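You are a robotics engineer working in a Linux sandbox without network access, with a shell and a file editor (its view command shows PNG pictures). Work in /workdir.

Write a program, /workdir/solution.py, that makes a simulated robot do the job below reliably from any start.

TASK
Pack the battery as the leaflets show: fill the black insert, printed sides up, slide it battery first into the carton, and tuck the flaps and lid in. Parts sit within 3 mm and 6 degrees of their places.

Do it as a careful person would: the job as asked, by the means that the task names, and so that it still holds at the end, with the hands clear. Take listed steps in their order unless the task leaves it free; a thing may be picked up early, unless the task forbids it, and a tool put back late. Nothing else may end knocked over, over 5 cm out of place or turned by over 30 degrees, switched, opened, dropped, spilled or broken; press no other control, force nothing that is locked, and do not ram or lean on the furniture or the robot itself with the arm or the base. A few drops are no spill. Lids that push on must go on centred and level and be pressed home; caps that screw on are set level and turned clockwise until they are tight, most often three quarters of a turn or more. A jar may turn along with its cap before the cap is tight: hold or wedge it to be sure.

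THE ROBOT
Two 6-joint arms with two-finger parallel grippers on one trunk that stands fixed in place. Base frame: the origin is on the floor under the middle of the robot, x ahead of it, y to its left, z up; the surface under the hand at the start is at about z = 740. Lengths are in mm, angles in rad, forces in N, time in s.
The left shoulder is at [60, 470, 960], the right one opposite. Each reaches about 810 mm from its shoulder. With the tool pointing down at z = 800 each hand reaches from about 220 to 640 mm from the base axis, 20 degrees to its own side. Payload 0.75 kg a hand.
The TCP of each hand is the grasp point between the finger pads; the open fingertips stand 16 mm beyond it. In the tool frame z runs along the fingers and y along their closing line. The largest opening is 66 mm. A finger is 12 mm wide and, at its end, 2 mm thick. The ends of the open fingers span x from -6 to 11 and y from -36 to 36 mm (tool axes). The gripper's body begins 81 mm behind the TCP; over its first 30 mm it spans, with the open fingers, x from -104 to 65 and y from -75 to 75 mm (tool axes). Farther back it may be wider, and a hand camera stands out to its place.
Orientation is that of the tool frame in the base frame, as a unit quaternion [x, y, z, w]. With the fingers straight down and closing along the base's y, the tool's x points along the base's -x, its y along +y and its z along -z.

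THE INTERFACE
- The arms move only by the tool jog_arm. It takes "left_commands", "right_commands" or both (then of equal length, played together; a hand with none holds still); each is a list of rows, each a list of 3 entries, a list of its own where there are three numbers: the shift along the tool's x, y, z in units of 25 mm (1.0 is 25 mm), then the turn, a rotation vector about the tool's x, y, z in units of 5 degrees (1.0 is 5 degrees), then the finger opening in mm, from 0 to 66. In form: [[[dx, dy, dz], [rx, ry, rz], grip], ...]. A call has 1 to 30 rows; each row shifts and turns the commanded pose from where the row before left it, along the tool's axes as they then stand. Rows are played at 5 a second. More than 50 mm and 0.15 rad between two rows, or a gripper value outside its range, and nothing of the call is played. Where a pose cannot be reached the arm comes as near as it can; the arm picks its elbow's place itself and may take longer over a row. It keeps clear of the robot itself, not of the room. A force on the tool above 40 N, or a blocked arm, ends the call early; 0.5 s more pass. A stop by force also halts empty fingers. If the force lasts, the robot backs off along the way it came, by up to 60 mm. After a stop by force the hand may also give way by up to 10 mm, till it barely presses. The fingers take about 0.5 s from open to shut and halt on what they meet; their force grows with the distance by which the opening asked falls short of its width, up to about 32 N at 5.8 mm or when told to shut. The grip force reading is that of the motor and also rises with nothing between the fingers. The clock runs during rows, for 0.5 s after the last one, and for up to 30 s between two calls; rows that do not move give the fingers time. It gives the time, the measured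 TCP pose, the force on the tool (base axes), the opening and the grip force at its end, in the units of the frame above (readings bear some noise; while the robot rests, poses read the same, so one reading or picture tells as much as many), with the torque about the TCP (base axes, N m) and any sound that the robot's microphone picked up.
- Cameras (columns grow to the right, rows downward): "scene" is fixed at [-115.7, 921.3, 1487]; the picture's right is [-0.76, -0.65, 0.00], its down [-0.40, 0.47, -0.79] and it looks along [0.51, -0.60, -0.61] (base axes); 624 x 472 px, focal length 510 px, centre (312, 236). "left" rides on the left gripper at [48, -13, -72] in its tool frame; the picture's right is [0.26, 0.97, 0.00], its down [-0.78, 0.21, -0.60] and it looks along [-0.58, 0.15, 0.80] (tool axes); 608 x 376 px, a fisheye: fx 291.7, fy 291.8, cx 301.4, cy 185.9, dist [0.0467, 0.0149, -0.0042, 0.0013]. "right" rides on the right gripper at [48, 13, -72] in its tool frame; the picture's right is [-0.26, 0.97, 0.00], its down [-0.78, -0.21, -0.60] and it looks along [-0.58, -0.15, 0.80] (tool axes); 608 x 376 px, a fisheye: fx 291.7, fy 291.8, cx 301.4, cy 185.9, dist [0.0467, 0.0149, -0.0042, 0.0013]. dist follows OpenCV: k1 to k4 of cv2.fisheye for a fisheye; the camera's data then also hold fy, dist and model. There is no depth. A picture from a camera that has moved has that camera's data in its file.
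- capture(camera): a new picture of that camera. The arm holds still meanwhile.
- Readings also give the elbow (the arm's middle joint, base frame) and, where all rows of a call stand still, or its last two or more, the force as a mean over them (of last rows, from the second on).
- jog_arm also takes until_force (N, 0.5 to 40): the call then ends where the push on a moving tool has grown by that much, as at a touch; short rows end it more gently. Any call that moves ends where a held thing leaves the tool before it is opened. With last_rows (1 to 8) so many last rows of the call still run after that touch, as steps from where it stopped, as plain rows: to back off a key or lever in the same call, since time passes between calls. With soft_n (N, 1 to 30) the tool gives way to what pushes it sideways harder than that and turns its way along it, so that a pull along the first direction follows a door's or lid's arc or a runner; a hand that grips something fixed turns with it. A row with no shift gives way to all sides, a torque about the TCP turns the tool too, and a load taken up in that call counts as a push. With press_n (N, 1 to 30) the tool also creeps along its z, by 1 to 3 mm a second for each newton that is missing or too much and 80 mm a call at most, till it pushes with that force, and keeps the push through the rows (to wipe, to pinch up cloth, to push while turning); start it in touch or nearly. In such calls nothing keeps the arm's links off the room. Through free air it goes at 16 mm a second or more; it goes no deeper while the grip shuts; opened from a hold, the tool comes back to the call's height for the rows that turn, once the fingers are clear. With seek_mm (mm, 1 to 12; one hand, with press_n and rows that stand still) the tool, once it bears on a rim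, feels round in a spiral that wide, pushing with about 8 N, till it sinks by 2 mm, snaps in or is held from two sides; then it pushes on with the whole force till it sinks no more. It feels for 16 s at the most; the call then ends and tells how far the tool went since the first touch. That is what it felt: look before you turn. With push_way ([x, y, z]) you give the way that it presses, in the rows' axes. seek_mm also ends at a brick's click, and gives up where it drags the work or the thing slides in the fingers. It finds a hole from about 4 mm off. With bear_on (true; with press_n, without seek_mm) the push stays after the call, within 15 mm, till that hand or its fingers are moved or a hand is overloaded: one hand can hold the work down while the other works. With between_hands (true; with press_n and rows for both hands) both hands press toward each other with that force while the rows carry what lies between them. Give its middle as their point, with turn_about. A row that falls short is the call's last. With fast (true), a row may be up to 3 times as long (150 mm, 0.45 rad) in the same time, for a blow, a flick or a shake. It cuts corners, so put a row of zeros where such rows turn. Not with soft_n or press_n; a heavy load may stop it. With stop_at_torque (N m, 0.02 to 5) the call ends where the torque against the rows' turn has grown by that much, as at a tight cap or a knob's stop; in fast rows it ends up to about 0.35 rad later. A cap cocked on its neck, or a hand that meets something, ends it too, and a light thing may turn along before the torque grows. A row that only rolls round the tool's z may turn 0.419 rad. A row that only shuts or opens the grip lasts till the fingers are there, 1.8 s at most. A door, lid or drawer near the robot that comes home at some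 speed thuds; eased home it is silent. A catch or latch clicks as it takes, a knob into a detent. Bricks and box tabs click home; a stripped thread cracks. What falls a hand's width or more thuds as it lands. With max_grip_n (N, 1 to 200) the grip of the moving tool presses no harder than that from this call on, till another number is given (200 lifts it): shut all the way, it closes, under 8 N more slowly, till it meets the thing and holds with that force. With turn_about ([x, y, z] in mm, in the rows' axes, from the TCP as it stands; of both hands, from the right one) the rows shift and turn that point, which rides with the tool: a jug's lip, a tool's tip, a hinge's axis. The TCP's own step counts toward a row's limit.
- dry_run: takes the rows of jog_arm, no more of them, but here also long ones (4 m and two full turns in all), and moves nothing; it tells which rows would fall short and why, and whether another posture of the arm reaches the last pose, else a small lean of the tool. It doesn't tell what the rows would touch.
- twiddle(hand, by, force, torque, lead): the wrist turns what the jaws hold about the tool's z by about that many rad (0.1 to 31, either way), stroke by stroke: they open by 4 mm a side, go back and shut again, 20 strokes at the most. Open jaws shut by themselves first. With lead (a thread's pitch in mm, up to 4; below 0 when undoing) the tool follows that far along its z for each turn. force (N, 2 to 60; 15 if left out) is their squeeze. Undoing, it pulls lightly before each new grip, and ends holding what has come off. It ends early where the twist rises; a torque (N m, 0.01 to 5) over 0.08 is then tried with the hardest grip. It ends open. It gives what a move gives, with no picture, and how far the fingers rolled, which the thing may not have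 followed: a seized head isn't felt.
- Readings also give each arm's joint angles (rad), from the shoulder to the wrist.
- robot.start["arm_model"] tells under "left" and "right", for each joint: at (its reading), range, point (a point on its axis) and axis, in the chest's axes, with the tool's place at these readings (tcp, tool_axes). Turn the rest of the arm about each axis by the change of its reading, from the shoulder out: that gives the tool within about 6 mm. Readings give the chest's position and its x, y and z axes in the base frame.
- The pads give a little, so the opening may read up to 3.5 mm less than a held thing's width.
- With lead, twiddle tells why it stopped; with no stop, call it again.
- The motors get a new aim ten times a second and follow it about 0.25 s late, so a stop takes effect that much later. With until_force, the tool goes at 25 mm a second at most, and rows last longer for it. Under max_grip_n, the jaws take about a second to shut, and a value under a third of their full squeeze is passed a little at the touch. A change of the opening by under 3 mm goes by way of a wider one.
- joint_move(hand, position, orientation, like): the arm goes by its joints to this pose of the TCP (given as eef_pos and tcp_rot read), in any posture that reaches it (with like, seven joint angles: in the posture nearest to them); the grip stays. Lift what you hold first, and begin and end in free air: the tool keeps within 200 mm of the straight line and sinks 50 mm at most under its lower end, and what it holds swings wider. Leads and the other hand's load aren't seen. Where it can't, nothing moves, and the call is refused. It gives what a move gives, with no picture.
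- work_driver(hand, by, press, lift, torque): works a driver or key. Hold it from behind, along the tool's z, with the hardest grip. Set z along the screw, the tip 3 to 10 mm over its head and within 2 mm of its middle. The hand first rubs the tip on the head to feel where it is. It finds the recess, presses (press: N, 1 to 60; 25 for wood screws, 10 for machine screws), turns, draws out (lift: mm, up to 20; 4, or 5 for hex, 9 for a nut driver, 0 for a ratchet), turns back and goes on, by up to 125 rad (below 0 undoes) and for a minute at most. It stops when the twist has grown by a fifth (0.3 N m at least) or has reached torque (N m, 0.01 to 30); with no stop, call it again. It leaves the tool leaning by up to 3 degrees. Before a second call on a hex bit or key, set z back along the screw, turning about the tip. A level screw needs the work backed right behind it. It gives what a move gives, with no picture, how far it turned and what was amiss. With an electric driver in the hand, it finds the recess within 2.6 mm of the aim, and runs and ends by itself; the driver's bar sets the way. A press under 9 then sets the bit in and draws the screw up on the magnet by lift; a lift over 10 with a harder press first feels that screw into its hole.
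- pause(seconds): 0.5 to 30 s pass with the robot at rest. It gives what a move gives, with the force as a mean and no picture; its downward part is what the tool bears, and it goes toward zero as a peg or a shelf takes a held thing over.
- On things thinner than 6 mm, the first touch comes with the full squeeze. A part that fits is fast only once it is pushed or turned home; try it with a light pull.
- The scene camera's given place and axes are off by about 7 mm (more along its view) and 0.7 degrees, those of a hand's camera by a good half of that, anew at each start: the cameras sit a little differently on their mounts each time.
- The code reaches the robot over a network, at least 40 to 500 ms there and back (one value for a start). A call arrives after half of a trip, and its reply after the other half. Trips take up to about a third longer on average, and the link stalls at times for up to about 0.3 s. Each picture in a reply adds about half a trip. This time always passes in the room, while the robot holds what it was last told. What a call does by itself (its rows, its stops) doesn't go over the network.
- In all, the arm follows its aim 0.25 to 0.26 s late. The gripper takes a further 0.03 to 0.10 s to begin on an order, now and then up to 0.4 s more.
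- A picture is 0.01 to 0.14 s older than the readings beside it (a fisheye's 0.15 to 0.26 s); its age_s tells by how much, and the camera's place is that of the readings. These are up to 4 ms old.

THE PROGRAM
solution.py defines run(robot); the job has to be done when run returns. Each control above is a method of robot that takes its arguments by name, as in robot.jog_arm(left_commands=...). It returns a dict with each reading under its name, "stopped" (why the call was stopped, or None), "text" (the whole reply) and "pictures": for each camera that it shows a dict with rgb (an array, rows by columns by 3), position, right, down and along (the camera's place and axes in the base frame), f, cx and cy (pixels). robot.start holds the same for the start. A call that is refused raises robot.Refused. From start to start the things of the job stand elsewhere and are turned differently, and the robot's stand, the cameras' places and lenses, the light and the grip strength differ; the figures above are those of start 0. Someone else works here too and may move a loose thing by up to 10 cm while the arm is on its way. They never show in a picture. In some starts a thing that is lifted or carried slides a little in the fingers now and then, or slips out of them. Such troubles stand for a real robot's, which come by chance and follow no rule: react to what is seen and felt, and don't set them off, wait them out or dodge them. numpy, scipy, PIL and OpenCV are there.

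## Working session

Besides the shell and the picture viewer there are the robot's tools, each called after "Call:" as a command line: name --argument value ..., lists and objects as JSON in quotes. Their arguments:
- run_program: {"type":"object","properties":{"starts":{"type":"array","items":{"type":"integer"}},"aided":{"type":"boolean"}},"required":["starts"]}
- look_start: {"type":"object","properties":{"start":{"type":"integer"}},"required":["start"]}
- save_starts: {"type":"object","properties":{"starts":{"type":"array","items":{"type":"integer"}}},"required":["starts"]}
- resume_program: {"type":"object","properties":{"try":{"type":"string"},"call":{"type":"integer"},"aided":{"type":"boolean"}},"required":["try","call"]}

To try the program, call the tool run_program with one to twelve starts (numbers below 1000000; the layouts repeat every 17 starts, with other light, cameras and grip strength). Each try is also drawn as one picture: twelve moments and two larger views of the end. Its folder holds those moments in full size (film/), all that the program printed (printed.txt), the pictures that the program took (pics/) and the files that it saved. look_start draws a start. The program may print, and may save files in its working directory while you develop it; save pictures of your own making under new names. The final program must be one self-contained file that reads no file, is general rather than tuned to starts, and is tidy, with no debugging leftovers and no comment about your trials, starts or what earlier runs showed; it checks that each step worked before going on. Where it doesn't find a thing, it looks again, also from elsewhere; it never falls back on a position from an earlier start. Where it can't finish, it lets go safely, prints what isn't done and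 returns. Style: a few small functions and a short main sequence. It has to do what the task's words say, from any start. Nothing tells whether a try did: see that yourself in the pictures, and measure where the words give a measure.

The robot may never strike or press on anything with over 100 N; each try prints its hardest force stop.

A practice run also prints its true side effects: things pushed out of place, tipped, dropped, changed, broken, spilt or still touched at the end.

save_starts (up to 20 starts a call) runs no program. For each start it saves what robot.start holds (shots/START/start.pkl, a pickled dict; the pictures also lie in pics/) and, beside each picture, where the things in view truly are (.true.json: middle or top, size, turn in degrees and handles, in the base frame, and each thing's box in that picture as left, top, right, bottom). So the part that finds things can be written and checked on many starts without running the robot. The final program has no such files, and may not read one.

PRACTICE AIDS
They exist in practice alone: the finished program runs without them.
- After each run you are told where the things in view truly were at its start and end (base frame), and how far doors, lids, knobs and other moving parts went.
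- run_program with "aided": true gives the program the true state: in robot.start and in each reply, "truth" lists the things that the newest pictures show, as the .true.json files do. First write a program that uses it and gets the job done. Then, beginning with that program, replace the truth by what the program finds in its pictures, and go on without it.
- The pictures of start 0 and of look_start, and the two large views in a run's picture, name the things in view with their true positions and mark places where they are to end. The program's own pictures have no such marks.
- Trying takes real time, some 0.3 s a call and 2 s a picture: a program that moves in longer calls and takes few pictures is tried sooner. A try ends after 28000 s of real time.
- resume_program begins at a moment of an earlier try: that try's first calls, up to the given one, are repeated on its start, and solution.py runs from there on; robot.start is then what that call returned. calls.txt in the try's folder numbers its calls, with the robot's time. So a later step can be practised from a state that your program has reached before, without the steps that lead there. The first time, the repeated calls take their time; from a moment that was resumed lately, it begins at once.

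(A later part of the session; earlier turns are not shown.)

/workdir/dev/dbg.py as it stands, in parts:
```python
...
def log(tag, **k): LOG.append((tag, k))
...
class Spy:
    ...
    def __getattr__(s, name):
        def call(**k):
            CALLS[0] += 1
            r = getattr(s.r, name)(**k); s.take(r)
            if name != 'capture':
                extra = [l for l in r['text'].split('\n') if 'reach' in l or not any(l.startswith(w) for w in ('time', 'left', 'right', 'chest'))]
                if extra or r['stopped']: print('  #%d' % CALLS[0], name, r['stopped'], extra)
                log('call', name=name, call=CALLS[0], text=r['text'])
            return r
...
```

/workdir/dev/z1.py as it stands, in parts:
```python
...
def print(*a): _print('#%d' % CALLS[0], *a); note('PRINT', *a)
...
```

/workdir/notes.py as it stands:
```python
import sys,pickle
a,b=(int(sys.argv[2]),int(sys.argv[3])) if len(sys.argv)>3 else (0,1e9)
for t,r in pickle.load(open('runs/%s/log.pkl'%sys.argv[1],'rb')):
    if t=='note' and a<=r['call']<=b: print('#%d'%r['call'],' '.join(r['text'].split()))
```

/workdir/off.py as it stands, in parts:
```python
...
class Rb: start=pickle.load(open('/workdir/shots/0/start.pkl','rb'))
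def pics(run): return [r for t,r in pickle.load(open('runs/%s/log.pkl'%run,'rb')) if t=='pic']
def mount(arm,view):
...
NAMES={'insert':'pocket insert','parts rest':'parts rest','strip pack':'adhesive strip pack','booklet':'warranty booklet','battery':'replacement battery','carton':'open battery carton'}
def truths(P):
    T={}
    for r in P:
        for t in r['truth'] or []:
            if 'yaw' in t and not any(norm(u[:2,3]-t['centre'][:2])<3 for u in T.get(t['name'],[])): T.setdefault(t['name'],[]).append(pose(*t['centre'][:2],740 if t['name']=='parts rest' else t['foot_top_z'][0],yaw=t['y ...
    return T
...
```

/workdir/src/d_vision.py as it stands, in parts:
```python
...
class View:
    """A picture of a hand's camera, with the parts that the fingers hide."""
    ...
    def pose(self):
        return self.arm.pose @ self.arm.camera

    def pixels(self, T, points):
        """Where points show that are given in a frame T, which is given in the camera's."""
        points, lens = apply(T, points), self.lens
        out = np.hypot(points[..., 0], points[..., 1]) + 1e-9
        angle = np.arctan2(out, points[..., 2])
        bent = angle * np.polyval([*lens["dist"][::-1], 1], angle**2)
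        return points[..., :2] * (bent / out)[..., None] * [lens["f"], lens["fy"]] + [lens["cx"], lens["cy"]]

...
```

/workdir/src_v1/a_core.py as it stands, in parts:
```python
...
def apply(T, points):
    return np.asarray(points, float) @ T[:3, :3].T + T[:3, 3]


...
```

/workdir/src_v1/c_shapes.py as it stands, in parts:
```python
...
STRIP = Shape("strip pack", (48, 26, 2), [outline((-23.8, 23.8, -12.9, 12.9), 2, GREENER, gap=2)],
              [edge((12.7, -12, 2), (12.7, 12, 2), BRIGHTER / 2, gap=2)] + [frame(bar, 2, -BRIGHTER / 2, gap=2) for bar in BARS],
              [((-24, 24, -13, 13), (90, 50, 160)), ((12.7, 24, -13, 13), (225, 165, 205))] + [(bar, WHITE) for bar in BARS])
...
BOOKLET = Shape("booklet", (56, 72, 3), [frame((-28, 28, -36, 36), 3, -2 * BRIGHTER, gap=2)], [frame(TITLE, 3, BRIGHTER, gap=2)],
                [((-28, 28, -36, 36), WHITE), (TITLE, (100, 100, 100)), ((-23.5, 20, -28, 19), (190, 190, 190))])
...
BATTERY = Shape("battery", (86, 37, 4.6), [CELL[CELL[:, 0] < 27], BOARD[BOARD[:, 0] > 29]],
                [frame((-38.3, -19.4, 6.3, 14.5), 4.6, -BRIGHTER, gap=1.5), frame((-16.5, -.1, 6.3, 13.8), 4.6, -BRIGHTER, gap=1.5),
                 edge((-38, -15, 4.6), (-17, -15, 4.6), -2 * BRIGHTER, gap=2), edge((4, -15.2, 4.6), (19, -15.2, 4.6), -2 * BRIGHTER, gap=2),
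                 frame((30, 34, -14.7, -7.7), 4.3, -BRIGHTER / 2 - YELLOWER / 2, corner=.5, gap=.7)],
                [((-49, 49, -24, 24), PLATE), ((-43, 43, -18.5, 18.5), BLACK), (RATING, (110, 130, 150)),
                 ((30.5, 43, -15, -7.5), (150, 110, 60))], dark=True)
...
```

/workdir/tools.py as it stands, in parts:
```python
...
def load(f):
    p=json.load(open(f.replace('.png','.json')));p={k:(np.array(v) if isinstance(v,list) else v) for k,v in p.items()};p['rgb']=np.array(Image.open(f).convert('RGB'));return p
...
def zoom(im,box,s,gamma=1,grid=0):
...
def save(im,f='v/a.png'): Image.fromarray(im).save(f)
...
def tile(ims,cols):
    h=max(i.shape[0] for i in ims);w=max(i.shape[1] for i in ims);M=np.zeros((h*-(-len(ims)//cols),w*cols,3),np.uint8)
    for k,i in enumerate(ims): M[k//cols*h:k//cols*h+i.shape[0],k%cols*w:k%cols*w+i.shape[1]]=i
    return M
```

Call:
run_program --starts '[1,2,3,4,5,6]' --aided true

```text
start 1: the program ran to its end; ended at 262 s after 141 calls; force stops 0; side effects: none; picture: runs/029_start1/film.png
truly, at the start (base frame, mm): pocket insert middle [335.0, 31.0, 747.0], turned -99.0 degrees; replacement battery middle [479.0, 58.0, 762.0], turned -88.0 degrees; warranty booklet middle [487.0, -132.0, 761.0], turned -88.0 degrees; adhesive strip pack middle [453.0, -43.0, 761.0], turned -88.0 degrees; open battery carton middle [370.0, 340.0, 780.0], turned 180.0 degrees; tuck tongue middle [370.0, 216.0, 768.0], turned to 80.0 degrees (shut -20.0, open 90.0); carton lid middle [370.0, 231.0, 769.0], turned to 100.0 degrees (shut 0.0, open 175.0); dust flap middle [426.0, 232.0, 781.0], turned to 105.0 degrees (shut 0.0, open 150.0); parts rest middle [483.0, -32.0, 750.0], turned -88.0 degrees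; leaflet middle [675.0, -81.0, 873.0], turned -88.0 degrees; white cell nest middle [525.0, -438.0, 746.0], turned -90.0 degrees; blue cell nest middle [525.0, -523.0, 746.0], turned -90.0 degrees
truly, at the end (base frame, mm): pocket insert middle [321.0, 25.0, 747.0], turned -100.0 degrees; replacement battery middle [479.0, 58.0, 762.0], turned -88.0 degrees; warranty booklet middle [487.0, -132.0, 761.0], turned -88.0 degrees; adhesive strip pack middle [453.0, -43.0, 761.0], turned -88.0 degrees; adhesive strip pack middle [328.0, -28.0, 745.0], turned -101.0 degrees; open battery carton middle [370.0, 340.0, 780.0], turned 180.0 degrees; dust flap middle [314.0, 232.0, 781.0], turned to 105.0 degrees (shut 0.0, open 150.0); carton lid middle [370.0, 231.0, 769.0], turned to 100.0 degrees (shut 0.0, open 175.0); tuck tongue middle [370.0, 216.0, 768.0], turned to 80.0 degrees (shut -20.0, open 90.0); white cell nest middle [525.0, -438.0, 746.0], turned -90.0 degrees; blue cell nest middle [525.0, -523.0, 746.0], turned -90.0 degrees; yellow cell nest middle [525.0, -608.0, 746.0], turned -90.0 degrees; slim sample battery middle [675.0, -447.0, 762.0], turned 0.0 degrees; short sample battery middle [675.0, -525.0, 762.0], turned 0.0 degrees; leaflet middle [736.0, 385.0, 873.0], turned -91.0 degrees; cell rest middle [675.0, -525.0, 750.0], turned -90.0 degrees
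truly, parts that move: tuck tongue turns from -20 (shut) to 90 (open) degrees: 80 at the start, 80 to 80 on the way, 80 at the end; carton lid turns from 0 (shut) to 175 (open) degrees: 100 at the start, 100 to 100 on the way, 100 at the end; dust flap turns from 0 (shut) to 150 (open) degrees: 105 at the start, 105 to 105 on the way, 105 at the end; dust flap turns from 0 (shut) to 150 (open) degrees: 105 at the start, 105 to 105 on the way, 105 at the end; dust flap turns from 0 (shut) to 150 (open) degrees: 105 at the start, 105 to 105 on the way, 105 at the end
#47 Trying again: the strip pack does not lie in its pocket
#71 Trying again: the strip pack has slipped from the fingers
#94 Trying again: the strip pack has slipped from the fingers
#113 Trying again: the strip pack has slipped from the fingers
#137 Not finished: the strip pack has slipped from the fingers

start 2: the program ran to its end; ended at 371 s after 183 calls; force stops 0; side effects: none; picture: runs/029_start2/film.png
truly, at the start (base frame, mm): pocket insert middle [345.0, -54.0, 747.0], turned 83.0 degrees; replacement battery middle [489.0, 77.0, 762.0], turned -93.0 degrees; warranty booklet middle [480.0, -113.0, 761.0], turned -93.0 degrees; adhesive strip pack middle [454.0, -22.0, 761.0], turned -93.0 degrees; adhesive strip pack middle [514.0, -25.0, 761.0], turned -93.0 degrees; open battery carton middle [370.0, 440.0, 780.0], turned 180.0 degrees; white cell nest middle [525.0, -338.0, 746.0], turned -90.0 degrees; blue cell nest middle [525.0, -423.0, 746.0], turned -90.0 degrees; parts rest middle [485.0, -13.0, 750.0], turned -93.0 degrees; tuck tongue middle [370.0, 316.0, 768.0], turned to 80.0 degrees (shut -20.0, open 90.0); carton lid middle [370.0, 331.0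, 769.0], turned to 100.0 degrees (shut 0.0, open 175.0); dust flap middle [426.0, 332.0, 781.0], turned to 105.0 degrees (shut 0.0, open 150.0); slim sample battery middle [675.0, -347.0, 762.0], turned 0.0 degrees; yellow cell nest middle [525.0, -508.0, 746.0], turned -90.0 degrees; short sample battery middle [675.0, -425.0, 762.0], turned 0.0 degrees; cell rest middle [675.0, -425.0, 750.0], turned -90.0 degrees
truly, at the end (base frame, mm): pocket insert middle [337.0, 89.0, 747.0], turned -91.0 degrees; replacement battery middle [489.0, 77.0, 762.0], turned -93.0 degrees; warranty booklet middle [480.0, -113.0, 761.0], turned -93.0 degrees; adhesive strip pack middle [454.0, -22.0, 761.0], turned -93.0 degrees; adhesive strip pack middle [351.0, 39.0, 747.0], turned -91.0 degrees; open battery carton middle [370.0, 440.0, 780.0], turned 180.0 degrees; carton lid middle [370.0, 331.0, 769.0], turned to 100.0 degrees (shut 0.0, open 175.0); tuck tongue middle [370.0, 316.0, 768.0], turned to 80.0 degrees (shut -20.0, open 90.0); blue cell nest middle [525.0, -423.0, 746.0], turned -90.0 degrees; leaflet middle [603.0, 482.0, 873.0], turned -97.0 degrees; yellow cell nest middle [525.0, -508.0, 746.0], turned -90.0 degrees; white cell nest middle [525.0, -338.0, 746.0], turned -90.0 degrees; short sample battery middle [675.0, -425.0, 762.0], turned 0.0 degrees; long sample battery middle [675.0, -503.0, 762.0], turned 0.0 degrees; slim sample battery middle [675.0, -347.0, 762.0], turned 0.0 degrees; cell rest middle [675.0, -425.0, 750.0], turned -90.0 degrees
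truly, parts that move: tuck tongue turns from -20 (shut) to 90 (open) degrees: 80 at the start, 80 to 80 on the way, 80 at the end; carton lid turns from 0 (shut) to 175 (open) degrees: 100 at the start, 100 to 100 on the way, 100 at the end; dust flap turns from 0 (shut) to 150 (open) degrees: 105 at the start, 105 to 105 on the way, 105 at the end; dust flap turns from 0 (shut) to 150 (open) degrees: 105 at the start, 105 to 105 on the way, 105 at the end; dust flap turns from 0 (shut) to 150 (open) degrees: 105 at the start, 105 to 105 on the way, 105 at the end
#48 Trying again: a place is out of the arm's reach
#66 Trying again: the insert is not where it was
#113 Trying again: the strip pack does not lie in its pocket
#140 Trying again: the strip pack has slipped from the fingers
#179 Not finished: the strip pack does not lie in its pocket

start 3: the program ran to its end; ended at 360 s after 180 calls; force stops 0; side effects: none; picture: runs/029_start3/film.png
truly, at the start (base frame, mm): pocket insert middle [255.0, 60.0, 747.0], turned -95.0 degrees; replacement battery middle [392.0, 47.0, 762.0], turned -79.0 degrees; warranty booklet middle [430.0, -139.0, 761.0], turned -79.0 degrees; adhesive strip pack middle [383.0, -57.0, 761.0], turned -79.0 degrees; adhesive strip pack middle [441.0, -45.0, 761.0], turned -79.0 degrees; open battery carton middle [320.0, 340.0, 780.0], turned 180.0 degrees; dust flap middle [376.0, 232.0, 781.0], turned to 105.0 degrees (shut 0.0, open 150.0); tuck tongue middle [320.0, 216.0, 768.0], turned to 80.0 degrees (shut -20.0, open 90.0); dust flap middle [264.0, 232.0, 781.0], turned to 105.0 degrees (shut 0.0, open 150.0); carton lid middle [320.0, 231.0, 769.0], turned to 100.0 degrees (shut 0.0, open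 175.0); parts rest middle [410.0, -41.0, 750.0], turned -79.0 degrees; leaflet middle [672.0, -73.0, 873.0], turned -90.0 degrees; white cell nest middle [475.0, -438.0, 746.0], turned -90.0 degrees; leaflet middle [655.0, 375.0, 873.0], turned -82.0 degrees; slim sample battery middle [625.0, -447.0, 762.0], turned 0.0 degrees; blue cell nest middle [475.0, -523.0, 746.0], turned -90.0 degrees
truly, at the end (base frame, mm): pocket insert middle [270.0, -28.0, 747.0], turned -85.0 degrees; replacement battery middle [392.0, 47.0, 762.0], turned -79.0 degrees; warranty booklet middle [430.0, -139.0, 761.0], turned -79.0 degrees; adhesive strip pack middle [383.0, -57.0, 761.0], turned -79.0 degrees; adhesive strip pack middle [293.0, -76.0, 745.0], turned -85.0 degrees; open battery carton middle [320.0, 340.0, 780.0], turned 180.0 degrees; white cell nest middle [475.0, -438.0, 746.0], turned -90.0 degrees; dust flap middle [264.0, 232.0, 781.0], turned to 105.0 degrees (shut 0.0, open 150.0); carton lid middle [320.0, 231.0, 769.0], turned to 100.0 degrees (shut 0.0, open 175.0); blue cell nest middle [475.0, -523.0, 746.0], turned -90.0 degrees; tuck tongue middle [320.0, 216.0, 768.0], turned to 80.0 degrees (shut -20.0, open 90.0); yellow cell nest middle [475.0, -608.0, 746.0], turned -90.0 degrees; leaflet middle [655.0, 375.0, 873.0], turned -82.0 degrees; slim sample battery middle [625.0, -447.0, 762.0], turned 0.0 degrees; short sample battery middle [625.0, -525.0, 762.0], turned 0.0 degrees; cell rest middle [625.0, -525.0, 750.0], turned -90.0 degrees
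truly, parts that move: dust flap turns from 0 (shut) to 150 (open) degrees: 105 at the start, 105 to 105 on the way, 105 at the end; tuck tongue turns from -20 (shut) to 90 (open) degrees: 80 at the start, 80 to 80 on the way, 80 at the end; dust flap turns from 0 (shut) to 150 (open) degrees: 105 at the start, 105 to 105 on the way, 105 at the end; carton lid turns from 0 (shut) to 175 (open) degrees: 100 at the start, 100 to 100 on the way, 100 at the end; dust flap turns from 0 (shut) to 150 (open) degrees: 105 at the start, 105 to 105 on the way, 105 at the end
#31 Trying again: the insert was not found
#87 Trying again: the strip pack does not lie in its pocket
#111 Trying again: the strip pack has slipped from the fingers
#135 Trying again: the strip pack has slipped from the fingers
#157 Trying again: the strip pack has turned in the fingers
#176 Not finished: the strip pack has slipped from the fingers

start 4: the program ran to its end; ended at 521 s after 247 calls; force stops 2, the hardest at 40 N; side effects: none; picture: runs/029_start4/film.png
truly, at the start (base frame, mm): pocket insert middle [242.0, 241.0, 747.0], turned -99.0 degrees; replacement battery middle [450.0, 200.0, 762.0], turned -91.0 degrees; warranty booklet middle [447.0, 10.0, 761.0], turned -91.0 degrees; adhesive strip pack middle [419.0, 101.0, 761.0], turned -91.0 degrees; adhesive strip pack middle [479.0, 100.0, 761.0], turned -91.0 degrees; open battery carton middle [320.0, 490.0, 780.0], turned 180.0 degrees; dust flap middle [376.0, 382.0, 781.0], turned to 105.0 degrees (shut 0.0, open 150.0); carton lid middle [320.0, 381.0, 769.0], turned to 100.0 degrees (shut 0.0, open 175.0); dust flap middle [264.0, 382.0, 781.0], turned to 105.0 degrees (shut 0.0, open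 150.0); tuck tongue middle [320.0, 366.0, 768.0], turned to 80.0 degrees (shut -20.0, open 90.0); parts rest middle [449.0, 110.0, 750.0], turned -91.0 degrees; leaflet middle [675.0, 69.0, 873.0], turned -90.0 degrees; white cell nest middle [475.0, -288.0, 746.0], turned -90.0 degrees; leaflet middle [673.0, 528.0, 873.0], turned -101.0 degrees; blue cell nest middle [475.0, -373.0, 746.0], turned -90.0 degrees; slim sample battery middle [625.0, -297.0, 762.0], turned 0.0 degrees
truly, at the end (base frame, mm): pocket insert middle [339.0, 202.0, 747.0], turned -88.0 degrees; replacement battery middle [450.0, 200.0, 762.0], turned -91.0 degrees; warranty booklet middle [447.0, 10.0, 761.0], turned -91.0 degrees; adhesive strip pack middle [419.0, 101.0, 761.0], turned -91.0 degrees; adhesive strip pack middle [357.0, 152.0, 745.0], turned -88.0 degrees; open battery carton middle [320.0, 490.0, 780.0], turned 180.0 degrees; dust flap middle [376.0, 382.0, 781.0], turned to 105.0 degrees (shut 0.0, open 150.0); carton lid middle [320.0, 381.0, 769.0], turned to 100.0 degrees (shut 0.0, open 175.0); tuck tongue middle [320.0, 366.0, 768.0], turned to 80.0 degrees (shut -20.0, open 90.0); yellow cell nest middle [475.0, -458.0, 746.0], turned -90.0 degrees; blue cell nest middle [475.0, -373.0, 746.0], turned -90.0 degrees; white cell nest middle [475.0, -288.0, 746.0], turned -90.0 degrees; long sample battery middle [625.0, -453.0, 762.0], turned 0.0 degrees; short sample battery middle [625.0, -375.0, 762.0], turned 0.0 degrees; cell rest middle [625.0, -375.0, 750.0], turned -90.0 degrees; leaflet middle [673.0, 528.0, 873.0], turned -101.0 degrees
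truly, parts that move: dust flap turns from 0 (shut) to 150 (open) degrees: 105 at the start, 105 to 105 on the way, 105 at the end; carton lid turns from 0 (shut) to 175 (open) degrees: 100 at the start, 100 to 100 on the way, 100 at the end; dust flap turns from 0 (shut) to 150 (open) degrees: 105 at the start, 105 to 105 on the way, 105 at the end; tuck tongue turns from -20 (shut) to 90 (open) degrees: 80 at the start, 80 to 80 on the way, 80 at the end; dust flap turns from 0 (shut) to 150 (open) degrees: 105 at the start, 105 to 105 on the way, 105 at the end
 one
#213   #213 jog_arm None ['stops so far: 1, the hardest at 40 N']
#214   #214 jog_arm None ['stops so far: 1, the hardest at 40 N']
#215   #215 jog_arm None ['stops so far: 1, the hardest at 40 N']
#217   #217 jog_arm None ['stops so far: 1, the hardest at 40 N']
#219   #219 jog_arm None ['stops so far: 1, the hardest at 40 N']
#220   #220 jog_arm None ['stops so far: 1, the hardest at 40 N']
#221   #221 jog_arm None ['stops so far: 1, the hardest at 40 N']
#222   #222 jog_arm None ['stops so far: 1, the hardest at 40 N']
#223   #223 jog_arm None ['stops so far: 1, the hardest at 40 N']
#224   #224 jog_arm None ['stops so far: 1, the hardest at 40 N']
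#225   #225 jog_arm None ['stops so far: 1, the hardest at 40 N']
#226   #226 jog_arm None ['stops so far: 1, the hardest at 40 N']
#227   #227 jog_arm None ['stops so far: 1, the hardest at 40 N']
#228   #228 jog_arm None ['stops so far: 1, the hardest at 40 N']
#229   #229 jog_arm None ['stops so far: 1, the hardest at 40 N']
#230 Trying again: the strip pack has slipped from the fingers
#231   #231 jog_arm None ['stops so far: 1, the hardest at 40 N']
#232   #232 jog_arm None ['stops so far: 1, the hardest at 40 N']
#234   #234 jog_arm None ['stops so far: 1, the hardest at 40 N']
#236   #236 jog_arm None ['stops so far: 1, the hardest at 40 N']
#238   #238 jog_arm None ['stops so far: 1, the hardest at 40 N']
#239   #239 jog_arm None ['stops so far: 1, the hardest at 40 N']
#240   #240 jog_arm None ['stops so far: 1, the hardest at 40 N']
#241   #241 jog_arm None ['stops so far: 1, the hardest at 40 N']
#242   #242 jog_arm None ['stops so far: 1, the hardest at 40 N']
#243   #243 jog_arm stopped in row 4 (left hand): the force on the tool passed its limit at 40 N (the readings are from after the stop); the commanded pose is now the measured one ['stops so far: 2, the hardest at 40 N', 'stopped in row 4 (left hand): the force on the tool passed its limit at 40 N (the readings are from after the stop); the commanded pose is now the measured one']
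#243 Not finished: the arm was stopped: stopped in row 4 (left hand): the force on the tool passed its limit at 40 N (the readings are from after the stop); the commanded pose is now the measured one
#244   #244 jog_arm None ['stops so far: 2, the hardest at 40 N']
#245   #245 jog_arm None ['stops so far: 2, the hardest at 40 N']
#246   #246 jog_arm None ['stops so far: 2, the hardest at 40 N']
#247   #247 jog_arm None ['stops so far: 2, the hardest at 40 N']

start 5: the program ran to its end; ended at 206 s after 113 calls; force stops 2, the hardest at 40 N; side effects: none; picture: runs/029_start5/film.png
truly, at the start (base frame, mm): pocket insert middle [331.0, 127.0, 747.0], turned -102.0 degrees; replacement battery middle [490.0, 247.0, 762.0], turned -91.0 degrees; warranty booklet middle [486.0, 57.0, 761.0], turned -91.0 degrees; adhesive strip pack middle [458.0, 148.0, 761.0], turned -91.0 degrees; adhesive strip pack middle [518.0, 146.0, 761.0], turned -91.0 degrees; open battery carton middle [420.0, 440.0, 780.0], turned 180.0 degrees; dust flap middle [364.0, 332.0, 781.0], turned to 105.0 degrees (shut 0.0, open 150.0); dust flap middle [476.0, 332.0, 781.0], turned to 105.0 degrees (shut 0.0, open 150.0); carton lid middle [420.0, 331.0, 769.0], turned to 100.0 degrees (shut 0.0, open 175.0); tuck tongue middle [420.0, 316.0, 768.0], turned to 80.0 degrees (shut -20.0, open 90.0); parts rest middle [488.0, 157.0, 750.0], turned -91.0 degrees; leaflet middle [728.0, 488.0, 873.0], turned -88.0 degrees
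truly, at the end (base frame, mm): pocket insert middle [336.0, 117.0, 747.0], turned -100.0 degrees; replacement battery middle [490.0, 247.0, 762.0], turned -91.0 degrees; warranty booklet middle [486.0, 57.0, 761.0], turned -91.0 degrees; adhesive strip pack middle [458.0, 148.0, 761.0], turned -91.0 degrees; adhesive strip pack middle [343.0, 64.0, 745.0], turned -100.0 degrees; open battery carton middle [420.0, 440.0, 780.0], turned 180.0 degrees; carton lid middle [420.0, 331.0, 769.0], turned to 100.0 degrees (shut 0.0, open 175.0); tuck tongue middle [420.0, 316.0, 768.0], turned to 80.0 degrees (shut -20.0, open 90.0); dust flap middle [476.0, 332.0, 781.0], turned to 105.0 degrees (shut 0.0, open 150.0); blue cell nest middle [575.0, -423.0, 746.0], turned -90.0 degrees; yellow cell nest middle [575.0, -508.0, 746.0], turned -90.0 degrees; white cell nest middle [575.0, -338.0, 746.0], turned -90.0 degrees; parts rest middle [488.0, 157.0, 750.0], turned -91.0 degrees; leaflet middle [728.0, 488.0, 873.0], turned -88.0 degrees
truly, parts that move: dust flap turns from 0 (shut) to 150 (open) degrees: 105 at the start, 105 to 105 on the way, 105 at the end; dust flap turns from 0 (shut) to 150 (open) degrees: 105 at the start, 105 to 105 on the way, 105 at the end; carton lid turns from 0 (shut) to 175 (open) degrees: 100 at the start, 100 to 100 on the way, 100 at the end; tuck tongue turns from -20 (shut) to 90 (open) degrees: 80 at the start, 80 to 80 on the way, 80 at the end; dust flap turns from 0 (shut) to 150 (open) degrees: 105 at the start, 105 to 105 on the way, 105 at the end
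'stops so far: 1, the hardest at 40 N']
#79   #79 jog_arm None ['stops so far: 1, the hardest at 40 N']
#80   #80 jog_arm None ['stops so far: 1, the hardest at 40 N']
#82   #82 jog_arm None ['stops so far: 1, the hardest at 40 N']
#84   #84 jog_arm None ['stops so far: 1, the hardest at 40 N']
#85   #85 jog_arm None ['stops so far: 1, the hardest at 40 N']
#86   #86 jog_arm None ['stops so far: 1, the hardest at 40 N']
#87   #87 jog_arm None ['stops so far: 1, the hardest at 40 N']
#88   #88 jog_arm None ['stops so far: 1, the hardest at 40 N']
#89   #89 jog_arm None ['stops so far: 1, the hardest at 40 N']
#90   #90 jog_arm None ['stops so far: 1, the hardest at 40 N']
#91   #91 jog_arm None ['stops so far: 1, the hardest at 40 N']
#92   #92 jog_arm None ['stops so far: 1, the hardest at 40 N']
#93   #93 jog_arm None ['stops so far: 1, the hardest at 40 N']
#94   #94 jog_arm None ['stops so far: 1, the hardest at 40 N']
#95 Trying again: the strip pack has slipped from the fingers
#96   #96 jog_arm None ['stops so far: 1, the hardest at 40 N']
#97   #97 jog_arm None ['stops so far: 1, the hardest at 40 N']
#99   #99 jog_arm None ['stops so far: 1, the hardest at 40 N']
#101   #101 jog_arm None ['stops so far: 1, the hardest at 40 N']
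#103   #103 jog_arm None ['stops so far: 1, the hardest at 40 N']
#104   #104 jog_arm None ['stops so far: 1, the hardest at 40 N']
#105   #105 jog_arm None ['stops so far: 1, the hardest at 40 N']
#106   #106 jog_arm None ['stops so far: 1, the hardest at 40 N']
#107   #107 jog_arm None ['stops so far: 1, the hardest at 40 N']
#108   #108 jog_arm None ['stops so far: 1, the hardest at 40 N']
#109   #109 jog_arm stopped in row 3 (left hand): the force on the tool passed its limit at 40 N (the readings are from after the stop); the commanded pose is now the measured one ['stops so far: 2, the hardest at 40 N', 'stopped in row 3 (left hand): the force on the tool passed its limit at 40 N (the readings are from after the stop); the commanded pose is now the measured one']
#109 Not finished: the arm was stopped: stopped in row 3 (left hand): the force on the tool passed its limit at 40 N (the readings are from after the stop); the commanded pose is now the measured one
#110   #110 jog_arm None ['stops so far: 2, the hardest at 40 N']
#111   #111 jog_arm None ['stops so far: 2, the hardest at 40 N']
#112   #112 jog_arm None ['stops so far: 2, the hardest at 40 N']
#113   #113 jog_arm None ['stops so far: 2, the hardest at 40 N']

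start 6: the program ran to its end; ended at 228 s after 133 calls; force stops 1, the hardest at 40 N; side effects: none; picture: runs/029_start6/film.png
truly, at the start (base frame, mm): pocket insert middle [270.0, 175.0, 747.0], turned -78.0 degrees; replacement battery middle [421.0, 94.0, 762.0], turned -87.0 degrees; warranty booklet middle [429.0, -96.0, 761.0], turned -87.0 degrees; adhesive strip pack middle [395.0, -7.0, 761.0], turned -87.0 degrees; adhesive strip pack middle [455.0, -4.0, 761.0], turned -87.0 degrees; open battery carton middle [320.0, 390.0, 780.0], turned 180.0 degrees; dust flap middle [376.0, 282.0, 781.0], turned to 105.0 degrees (shut 0.0, open 150.0); tuck tongue middle [320.0, 266.0, 768.0], turned to 80.0 degrees (shut -20.0, open 90.0); carton lid middle [320.0, 281.0, 769.0], turned to 100.0 degrees (shut 0.0, open 175.0); dust flap middle [264.0, 282.0, 781.0], turned to 105.0 degrees (shut 0.0, open 150.0); parts rest middle [425.0, 4.0, 750.0], turned -87.0 degrees; leaflet middle [615.0, -36.0, 873.0], turned -95.0 degrees; leaflet middle [633.0, 426.0, 873.0], turned -89.0 degrees; white cell nest middle [475.0, -388.0, 746.0], turned -90.0 degrees
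truly, at the end (base frame, mm): pocket insert middle [307.0, 46.0, 747.0], turned -89.0 degrees; replacement battery middle [421.0, 94.0, 762.0], turned -87.0 degrees; warranty booklet middle [429.0, -96.0, 761.0], turned -87.0 degrees; adhesive strip pack middle [395.0, -7.0, 761.0], turned -87.0 degrees; adhesive strip pack middle [325.0, -3.0, 745.0], turned -88.0 degrees; open battery carton middle [321.0, 388.0, 780.0], turned -180.0 degrees; dust flap middle [265.0, 280.0, 781.0], turned to 105.0 degrees (shut 0.0, open 150.0); tuck tongue middle [321.0, 265.0, 775.0], turned to 76.9 degrees (shut -20.0, open 90.0); white cell nest middle [475.0, -388.0, 746.0], turned -90.0 degrees; blue cell nest middle [475.0, -473.0, 746.0], turned -90.0 degrees; yellow cell nest middle [475.0, -558.0, 746.0], turned -90.0 degrees; leaflet middle [633.0, 426.0, 873.0], turned -89.0 degrees; slim sample battery middle [625.0, -397.0, 762.0], turned 0.0 degrees; short sample battery middle [625.0, -475.0, 762.0], turned 0.0 degrees; cell rest middle [625.0, -475.0, 750.0], turned -90.0 degrees; long sample battery middle [625.0, -553.0, 762.0], turned 0.0 degrees
truly, parts that move: dust flap turns from 0 (shut) to 150 (open) degrees: 105 at the start, 105 to 105 on the way, 105 at the end; tuck tongue turns from -20 (shut) to 90 (open) degrees: 80 at the start, 76.9 to 80 on the way, 76.9 at the end; carton lid turns from 0 (shut) to 175 (open) degrees: 100 at the start, 84.9 to 100 on the way, 84.9 at the end; dust flap turns from 0 (shut) to 150 (open) degrees: 105 at the start, 105 to 105 on the way, 105 at the end; dust flap turns from 0 (shut) to 150 (open) degrees: 105 at the start, 105 to 105 on the way, 105 at the end; dust flap turns from 0 (shut) to 150 (open)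 degrees: 105 at the start, 105 to 105 on the way, 105 at the end; dust flap turns from 0 (shut) to 150 (open) degrees: 105 at the start, 105 to 105 on the way, 105 at the end
#64 Trying again: the strip pack does not lie in its pocket
#83 Trying again: the strip pack has slipped from the fingers
#102 Trying again: the strip pack has slipped from the fingers
#121 Trying again: the strip pack has slipped from the fingers
#129   #129 jog_arm stopped in row 7 (left hand): the force on the tool passed its limit at 40 N (the readings are from after the stop); the commanded pose is now the measured one ['stops so far: 1, the hardest at 40 N', 'stopped in row 7 (left hand): the force on the tool passed its limit at 40 N (the readings are from after the stop); the commanded pose is now the measured one']
#129 Not finished: the arm was stopped: stopped in row 7 (left hand): the force on the tool passed its limit at 40 N (the readings are from after the stop); the commanded pose is now the measured one
#130   #130 jog_arm None ['stops so far: 1, the hardest at 40 N']
#131   #131 jog_arm None ['stops so far: 1, the hardest at 40 N']
#132   #132 jog_arm None ['stops so far: 1, the hardest at 40 N']
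#133   #133 jog_arm None ['stops so far: 1, the hardest at 40 N']
```

```bash
cd /workdir; sed -i "s/('time', 'left', 'right', 'chest')/('time', 'left', 'right', 'chest', 'stop')/; s/print('  #%d' % CALLS\[0\], name, r\['stopped'\], extra)/(note if not r['stopped'] else print)(name, (r['stopped'] or '')[:75], extra)/" dev/dbg.py; for s in 1 2 3 4 5 6; do python3 notes.py 029_start$s | grep misfit | cut -c1-120; done; python3 notes.py 029_start5 40 80 | cut -c1-150
```

```text
#47 misfit strip pack [ 1.52 -1.85 -4.08 0.97 -1.34 0.13] 146/146
#113 misfit strip pack [-0.82 0.15 0.47 -2.34 -5.87 0.04] 146/146
#179 misfit strip pack [-0.7 -3.08 0.56 -5.7 -0.84 0.09] 142/146
#87 misfit strip pack [ 0.83 -0.9 -2.4 -0.11 -1.18 -0.31] 146/146
#171 misfit strip pack [ 0.27 0.53 -1.34 -0.22 0.2 -0.54] 146/146
#38 misfit strip pack [ 0.3 0.33 -1.31 0.34 0.3 -0.07] 146/146
#64 misfit strip pack [-1.64 -0.95 -3.28 1.82 -0.59 -0.08] 146/146
#40 fingers (66,) w 66.2 [0. 0. 0.] F 0.0
#41 track l carton True 49/49 [-5.5 -3.62 0.04 -0. -0.02 -0.29]
#41 track l insert True 184/256 [-0.2 0.37 0.36 -0.04 -0.14 0.39]
#41 track l parts rest True 68/72 [-2.01 1.81 0.31 -0.03 0.1 0.19]
#41 track l strip pack True 146/146 [-0.01 -0.03 -0.16 -0.71 0.3 -0.01]
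#41 track l strip pack True 146/146 [-0.01 -0.02 -0.1 -0.6 0.21 0. ]
#44 track l strip pack True 146/146 [ 0.62 1.01 1.32 -0.76 -0.74 -0.12]
#46 track l strip pack True 146/146 [ 0.55 -0.1 0.6 -0.27 -0.64 -0.13]
#60 settle 13 [-3.24 4.11 5.7 ] [-1.17 1.32 -0.16]
#61 fingers (20, 10) w 20.2 [ 0.45 3.85 -1.78] F 0.4
#63 hold strip pack w 20.0 146/146 [ 0.55 -0.1 0.6 -0.27 -0.64 -0.13] vs grip [ 7.23 0. -3.38 1.59 -1.88 -0.29]
#63 PRINT Trying again: the strip pack has slipped from the fingers
#65 fingers (66,) w 65.6 [-0.12 0.2 -0.96] F 0.1
#66 track l insert True 114/130 [ 0.92 1.91 -0.06 -0. 0.05 0.78]
#66 track l parts rest True 54/54 [-1.07 -1.66 -1.41 -0.29 0.02 -0.93]
#66 track l strip pack True 146/146 [ 0.01 -0.02 -0.01 -0.72 0.19 0.01]
#66 track l strip pack True 146/146 [-0.01 -0.01 0.06 -0.41 0.12 0.01]
#68 track l strip pack True 146/146 [ 0.42 0.6 0.76 0.14 -1.28 -0.11]
#70 track l strip pack True 146/146 [ 0.37 0.29 0.17 1.13 -0.75 -0.07]
#77 PRINT #77 jog_arm stopped in row 4 (left hand): the force on the tool passed its limit at 40 N (the readings are from after the stop); the command
#77 PRINT Trying again: the arm was stopped: stopped in row 4 (left hand): the force on the tool passed its limit at 40 N (the readings are from after
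#78 PRINT #78 jog_arm None ['stops so far: 1, the hardest at 40 N']
#79 PRINT #79 jog_arm None ['stops so far: 1, the hardest at 40 N']
#79 fingers (66,) w 65.8 [ 0.21 -0.37 -0.05] F 0.0
#80 PRINT #80 jog_arm None ['stops so far: 1, the hardest at 40 N']
```

```bash
cd /workdir; cat showfit.py; cat > mf.py <<'E'
# misfit pictures of runs: mf.py run...
from off import *
import sys
ims=[]
for run in sys.argv[1:]:
    L=pickle.load(open('runs/%s/log.pkl'%run,'rb'))
    for k,(t,r) in enumerate(L):
        if t=='note' and r['text'].startswith('misfit'):
            p=[q for u,q in L[:k] if u=='pic'][-1];f=L[k+1][1];sh=[s for s in (STRIP,BOOKLET,BATTERY) if s.name==f['shape']][0]
            T=p['truth'];ins=[t for t in T if t['name']=='pocket insert'][0];I=pose(*ins['centre'][:2],740,yaw=ins['yaw'])
            print(run,r['call'],p['side'],' '.join(r['text'].split()[1:]),[(apply(inv(I),t['centre']).round(1).tolist(),t['tilt'],t['foot_top_z']) for t in T if t['name']==NAMES[sh.name] and norm(apply(inv(I),t['centre']))<90])
            v=View(None,p['picture']);c=v.pixels(f['T'],[0,0,0]).astype(int);h=int(sh.size[0]*1.3+20);x0,y0=np.clip(c-h,0,[608-2*h,376-2*h]);S=300/(2*h)
            im=zoom(p['picture']['rgb'],(x0,y0,x0+2*h,y0+2*h),S,.55)
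            for q in (v.pixels(f['T'],sh.on_black[::2,:3])-[x0,y0]+.5)*S: cv2.circle(im,tuple(q.astype(int)),0,(255,255,0))
            cv2.putText(im,'%s #%d'%(run[9:],r['call']),(3,14),0,.5,(255,255,0));ims.append(im)
save(tile(ims[:16],4))
E
python3 mf.py 029_start{1,2,3,4,5,6}
```

```text
# showfit.py run calls cols scale : pictures with the fitted edges
from off import *
import sys
L=pickle.load(open('runs/%s/log.pkl'%sys.argv[1],'rb'));SH={s.name:s for s in (INSERT,REST,STRIP,BOOKLET,BATTERY,CARTON)}
ims=[];s=float(sys.argv[4]);box=[int(v) for v in sys.argv[5:9]] or [0,0,608,376]
for n in [int(v) for v in sys.argv[2].split(',')]:
    r=[r for t,r in L if t=='pic' and r['call']<=n][-1];n=r['call']
    arm=Arm(Rb,r['side']);arm.camera=r['camera'];v=View(arm,r['picture'])
    for h in finger_hulls(r['width']): v.hide(inv(arm.camera),h)
    im=cv2.resize((255*(r['picture']['rgb']/255.)**.8).astype(np.uint8),None,fx=s,fy=s,interpolation=cv2.INTER_CUBIC)
    for f in [f for t,f in L if t=='fit' and f['call']==n]: draw(v,f['T'],SH[f['shape']].edges,im,s)
    im=im[int(box[1]*s):int(box[3]*s),int(box[0]*s):int(box[2]*s)].copy();cv2.putText(im,'#%d'%n,(3,14),0,.5,(255,255,0));ims.append(im)
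save(tile(ims,int(sys.argv[3])))
029_start1 47 right strip pack [ 1.52 -1.85 -4.08 0.97 -1.34 0.13] 146/146 [([50.4, 18.4, 5.0], 0, [744.0, 746.0])]
029_start2 113 right strip pack [-0.82 0.15 0.47 -2.34 -5.87 0.04] 146/146 [([64.3, 20.3, 12.0], 9, [747.0, 757.0])]
029_start2 179 left strip pack [-0.7 -3.08 0.56 -5.7 -0.84 0.09] 142/146 [([49.7, 14.9, 7.0], 7, [744.0, 749.0])]
029_start3 87 right strip pack [ 0.83 -0.9 -2.4 -0.11 -1.18 -0.31] 146/146 [([50.3, 17.7, 5.0], 0, [744.0, 746.0])]
029_start4 171 left strip pack [ 0.27 0.53 -1.34 -0.22 0.2 -0.54] 146/146 [([50.7, 18.9, 5.0], 0, [744.0, 746.0])]
029_start5 38 left strip pack [ 0.3 0.33 -1.31 0.34 0.3 -0.07] 146/146 [([50.4, 17.9, 5.0], 0, [744.0, 746.0])]
029_start6 64 left strip pack [-1.64 -0.95 -3.28 1.82 -0.59 -0.08] 146/146 [([49.7, 18.3, 5.0], 0, [744.0, 746.0])]
```

View /workdir/v/a.png

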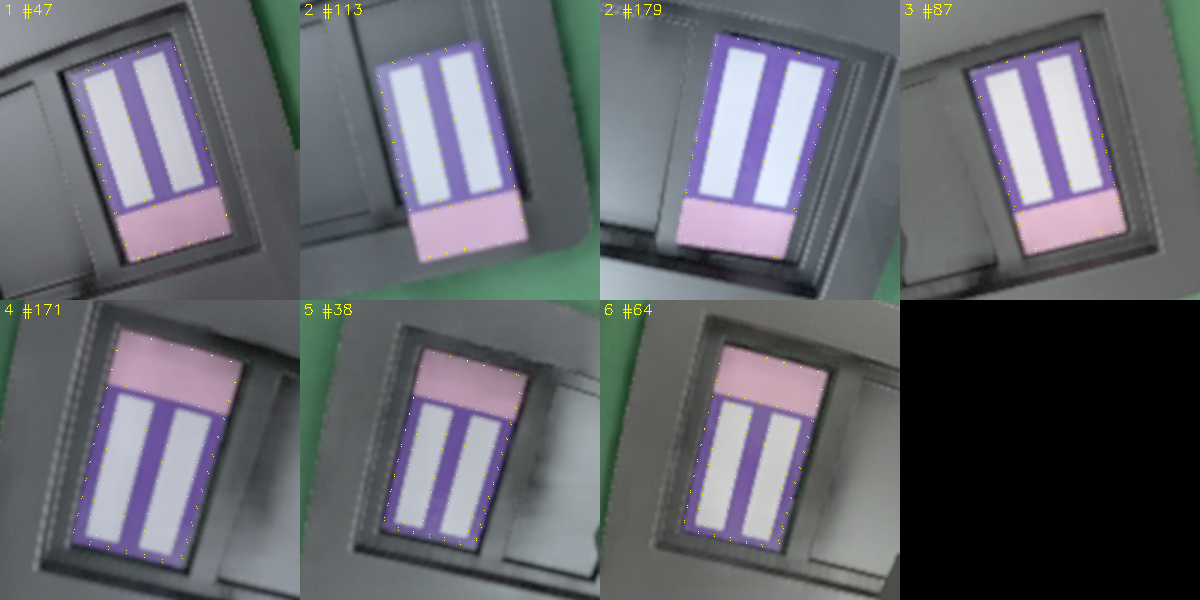

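```bash
cd /workdir; python3 notes.py 029_start2 30 113 | cut -c1-150
```

```text
#33 settle 9 [-0.34 0.38 -1.87] [ 0.03 0.15 -0.3 ]
#34 fingers (11, 200) w 16.1 [0.7 0.55 0.21] F 32.9
#36 hold insert w 16.1 79/91 [-0.33 0.66 0.05 -0.08 -0.09 -0.13] vs grip [-0.33 0.95 1.71 0.33 -0.08 -0.02]
#39 hold insert w 16.1 91/92 [ 0.39 1.8 -0.98 -1.69 0.21 -0.04] vs grip [ 0.06 2.76 0.75 -1.35 0.13 -0.06]
#41 fingers (21.1,) w 20.6 [-0.42 -0.1 0.07] F 0.0
#43 fingers (66,) w 66.0 [ 1.01 -1.11 -0.17] F 0.0
#44 track l insert True 133/158 [-1.56 -0.77 -0.55 0.4 -0.01 0.09]
#48 track r insert True 71/89 [-0.25 0.64 -3.77 -1.44 0.24 0.08]
#48 track r insert True 71/89 [-0.03 0.13 0.06 -0.28 0.11 0.11]
#48 PRINT Trying again: a place is out of the arm's reach
#50 track r strip pack True 146/146 [ 1.31 -5.85 -1.38 0.07 -0.3 -1.2 ]
#52 track r strip pack True 146/146 [-0.92 -1.93 -1.3 -0.02 -0.22 0.27]
#61 settle 8 [-0.7 0.26 0.2 ] [-0.18 0.04 0.16]
#62 fingers (20, 10) w 25.6 [2.22 0.21 0.66] F 8.8
#64 hold strip pack w 25.6 124/124 [-0.84 0.03 0.83 0.09 -1.59 0.04] vs grip [-0.28 0.04 -0.02 -0.21 -1.69 0.24]
#66 hold strip pack w 25.6 124/124 [-0.01 0.01 0.05 0.07 -0.58 0.1 ] vs grip [-0.3 0.05 0.03 -0.15 -2.27 0.33]
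#66 track r insert False 19/110 [ 1.57 -3.67 0.69 0.01 0.06 3.87]
#66 PRINT Trying again: the insert is not where it was
#69 fingers (30.6,) w 30.2 [-2.72 -0.58 -0.44] F 0.1
#71 fingers (66,) w 65.8 [-1.39 -1.09 -1.38] F 0.3
#73 fingers (66,) w 65.8 [0. 0. 0.] F 0.1
#74 track l carton True 233/237 [-0.75 -6.47 0.99 -0.17 0. -0.19]
#74 track l parts rest False 32/32 [-2.99 -3.17 -0.07 -0.01 0.01 -0.55]
#79 track l parts rest True 105/105 [-2.42 2.41 -1.9 -0.11 0.12 0.25]
#81 track l parts rest False 39/44 [ 0.69 0.18 2.68 0.34 -0.11 -0.37]
#83 track l parts rest True 100/100 [-0.4 -0.12 1.99 0.15 -0.12 -0.1 ]
#85 track l parts rest True 48/54 [-0.02 -0.08 1.63 0.21 -0.08 -0.22]
#87 track l parts rest True 58/58 [ 0.05 -0.4 0.56 0.05 -0.03 -0.01]
#87 track l insert True 169/185 [-0.01 -0.01 -0. 0.1 -0.06 0.02]
#87 track l insert True 169/185 [ 0.01 -0.01 -0.02 0. 0.02 -0.01]
#88 track l insert True 180/194 [-0.28 2.7 -0.83 0.25 -0.09 0.21]
#88 track l parts rest True 56/56 [-0.76 2.85 0.74 0.08 -0.02 0.09]
#90 track l insert True 109/119 [ 7.68 4.51 9.21 -2.45 -2.69 1.11]
#90 track l parts rest True 124/124 [ 1.29 -3.54 -0.85 0.02 -0.01 -0.15]
#90 track l strip pack True 146/146 [-0.05 -0.01 0.37 -0.02 0.54 0.04]
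#90 track l strip pack True 146/146 [-0.03 -0.01 0.21 -0.05 0.44 0.02]
#95 track r strip pack True 146/146 [ 1.87 1.15 -0.05 -1.26 -1.2 -0.45]
#97 track r strip pack True 146/146 [-0.72 -1.42 -2.74 -0.6 -1.95 0.17]
#99 settle 1 [0.02 0.77 0.15] [0.15 0.07 0.02]
#100 fingers (20, 10) w 25.2 [-0.64 -0.04 -0.57] F 8.5
#102 hold strip pack w 25.2 123/123 [-0.02 -0.02 0.14 0.09 -0.82 0.22] vs grip [ 0.67 -0.02 0.56 0.09 -0.89 0.28]
#104 hold strip pack w 25.2 122/122 [ 0.11 -0.04 -0.5 0.34 0.37 -0. ] vs grip [ 0.79 -0.06 0.07 0.44 -0.52 0.28]
#104 track r insert True 65/85 [ 2.13 -4. -1.25 3.7 1.87 -0.97]
#106 hold strip pack w 25.2 122/122 [-0. -0. -0.01 0.21 -0.17 0.03] vs grip [ 0.79 -0.06 0.05 0.65 -0.68 0.31]
#106 track r insert True 67/88 [ 5.07 -1.36 -1.75 0.69 1.29 -1.12]
#109 settle 2 [0.17 0.08 0.39] [ 0.12 -0.19 0.38]
#110 fingers (30.2,) w 30.7 [0.73 0.72 0.32] F 0.1
#112 fingers (66,) w 66.1 [-0.39 -0.57 -0.67] F 0.0
#113 track r insert False 84/127 [ 0.44 -0.18 1.11 -0.16 0.37 -0.04]
#113 misfit strip pack [-0.82 0.15 0.47 -2.34 -5.87 0.04] 146/146
#113 PRINT Trying again: the strip pack does not lie in its pocket
```

```bash
cd /workdir; sed -n 20,60p off.py; python3 showfit.py 029_start2 48,66,90,104,106,113 2 1.05
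```

```text
    T={}
    for r in P:
        for t in r['truth'] or []:
            if 'yaw' in t and not any(norm(u[:2,3]-t['centre'][:2])<3 for u in T.get(t['name'],[])): T.setdefault(t['name'],[]).append(pose(*t['centre'][:2],740 if t['name']=='parts rest' else t['foot_top_z'][0],yaw=t['yaw']))
    return T
def draw(view,T,edges,im=None,s=2):
    if im is None: im=cv2.resize(view.lens['rgb'],None,fx=s,fy=s,interpolation=cv2.INTER_CUBIC)
    at,n,way,shows=view.feel_edges(T,edges,2)
    for a,w in zip(at[shows],way[shows]): cv2.circle(im,tuple(((a+.5)*s*8-4).astype(int)),10,(0,255,255) if abs(w)<1 else (255,0,0),-1,cv2.LINE_AA,3)
    return im
for f in sorted(glob.glob('src/[e-z]_*.py')): exec(open(f).read())
class Replay(Rb):
    def capture(s,camera): return {'pictures':{camera:s.r['picture']}}
def relook(cell,r):
    arm=getattr(cell,r['side']);cell.robot.r=r
    if hasattr(arm,'last'): arm.travel+=norm(between(links(arm.side,arm.last)[-1],links(arm.side,r['q'])[-1])*[1,1,1,3,3,3])
    arm.last=arm.q=r['q'];arm.width=r['width'];return cell.look(arm)
Replay.joint_move=lambda s,**k: Rb.start
```

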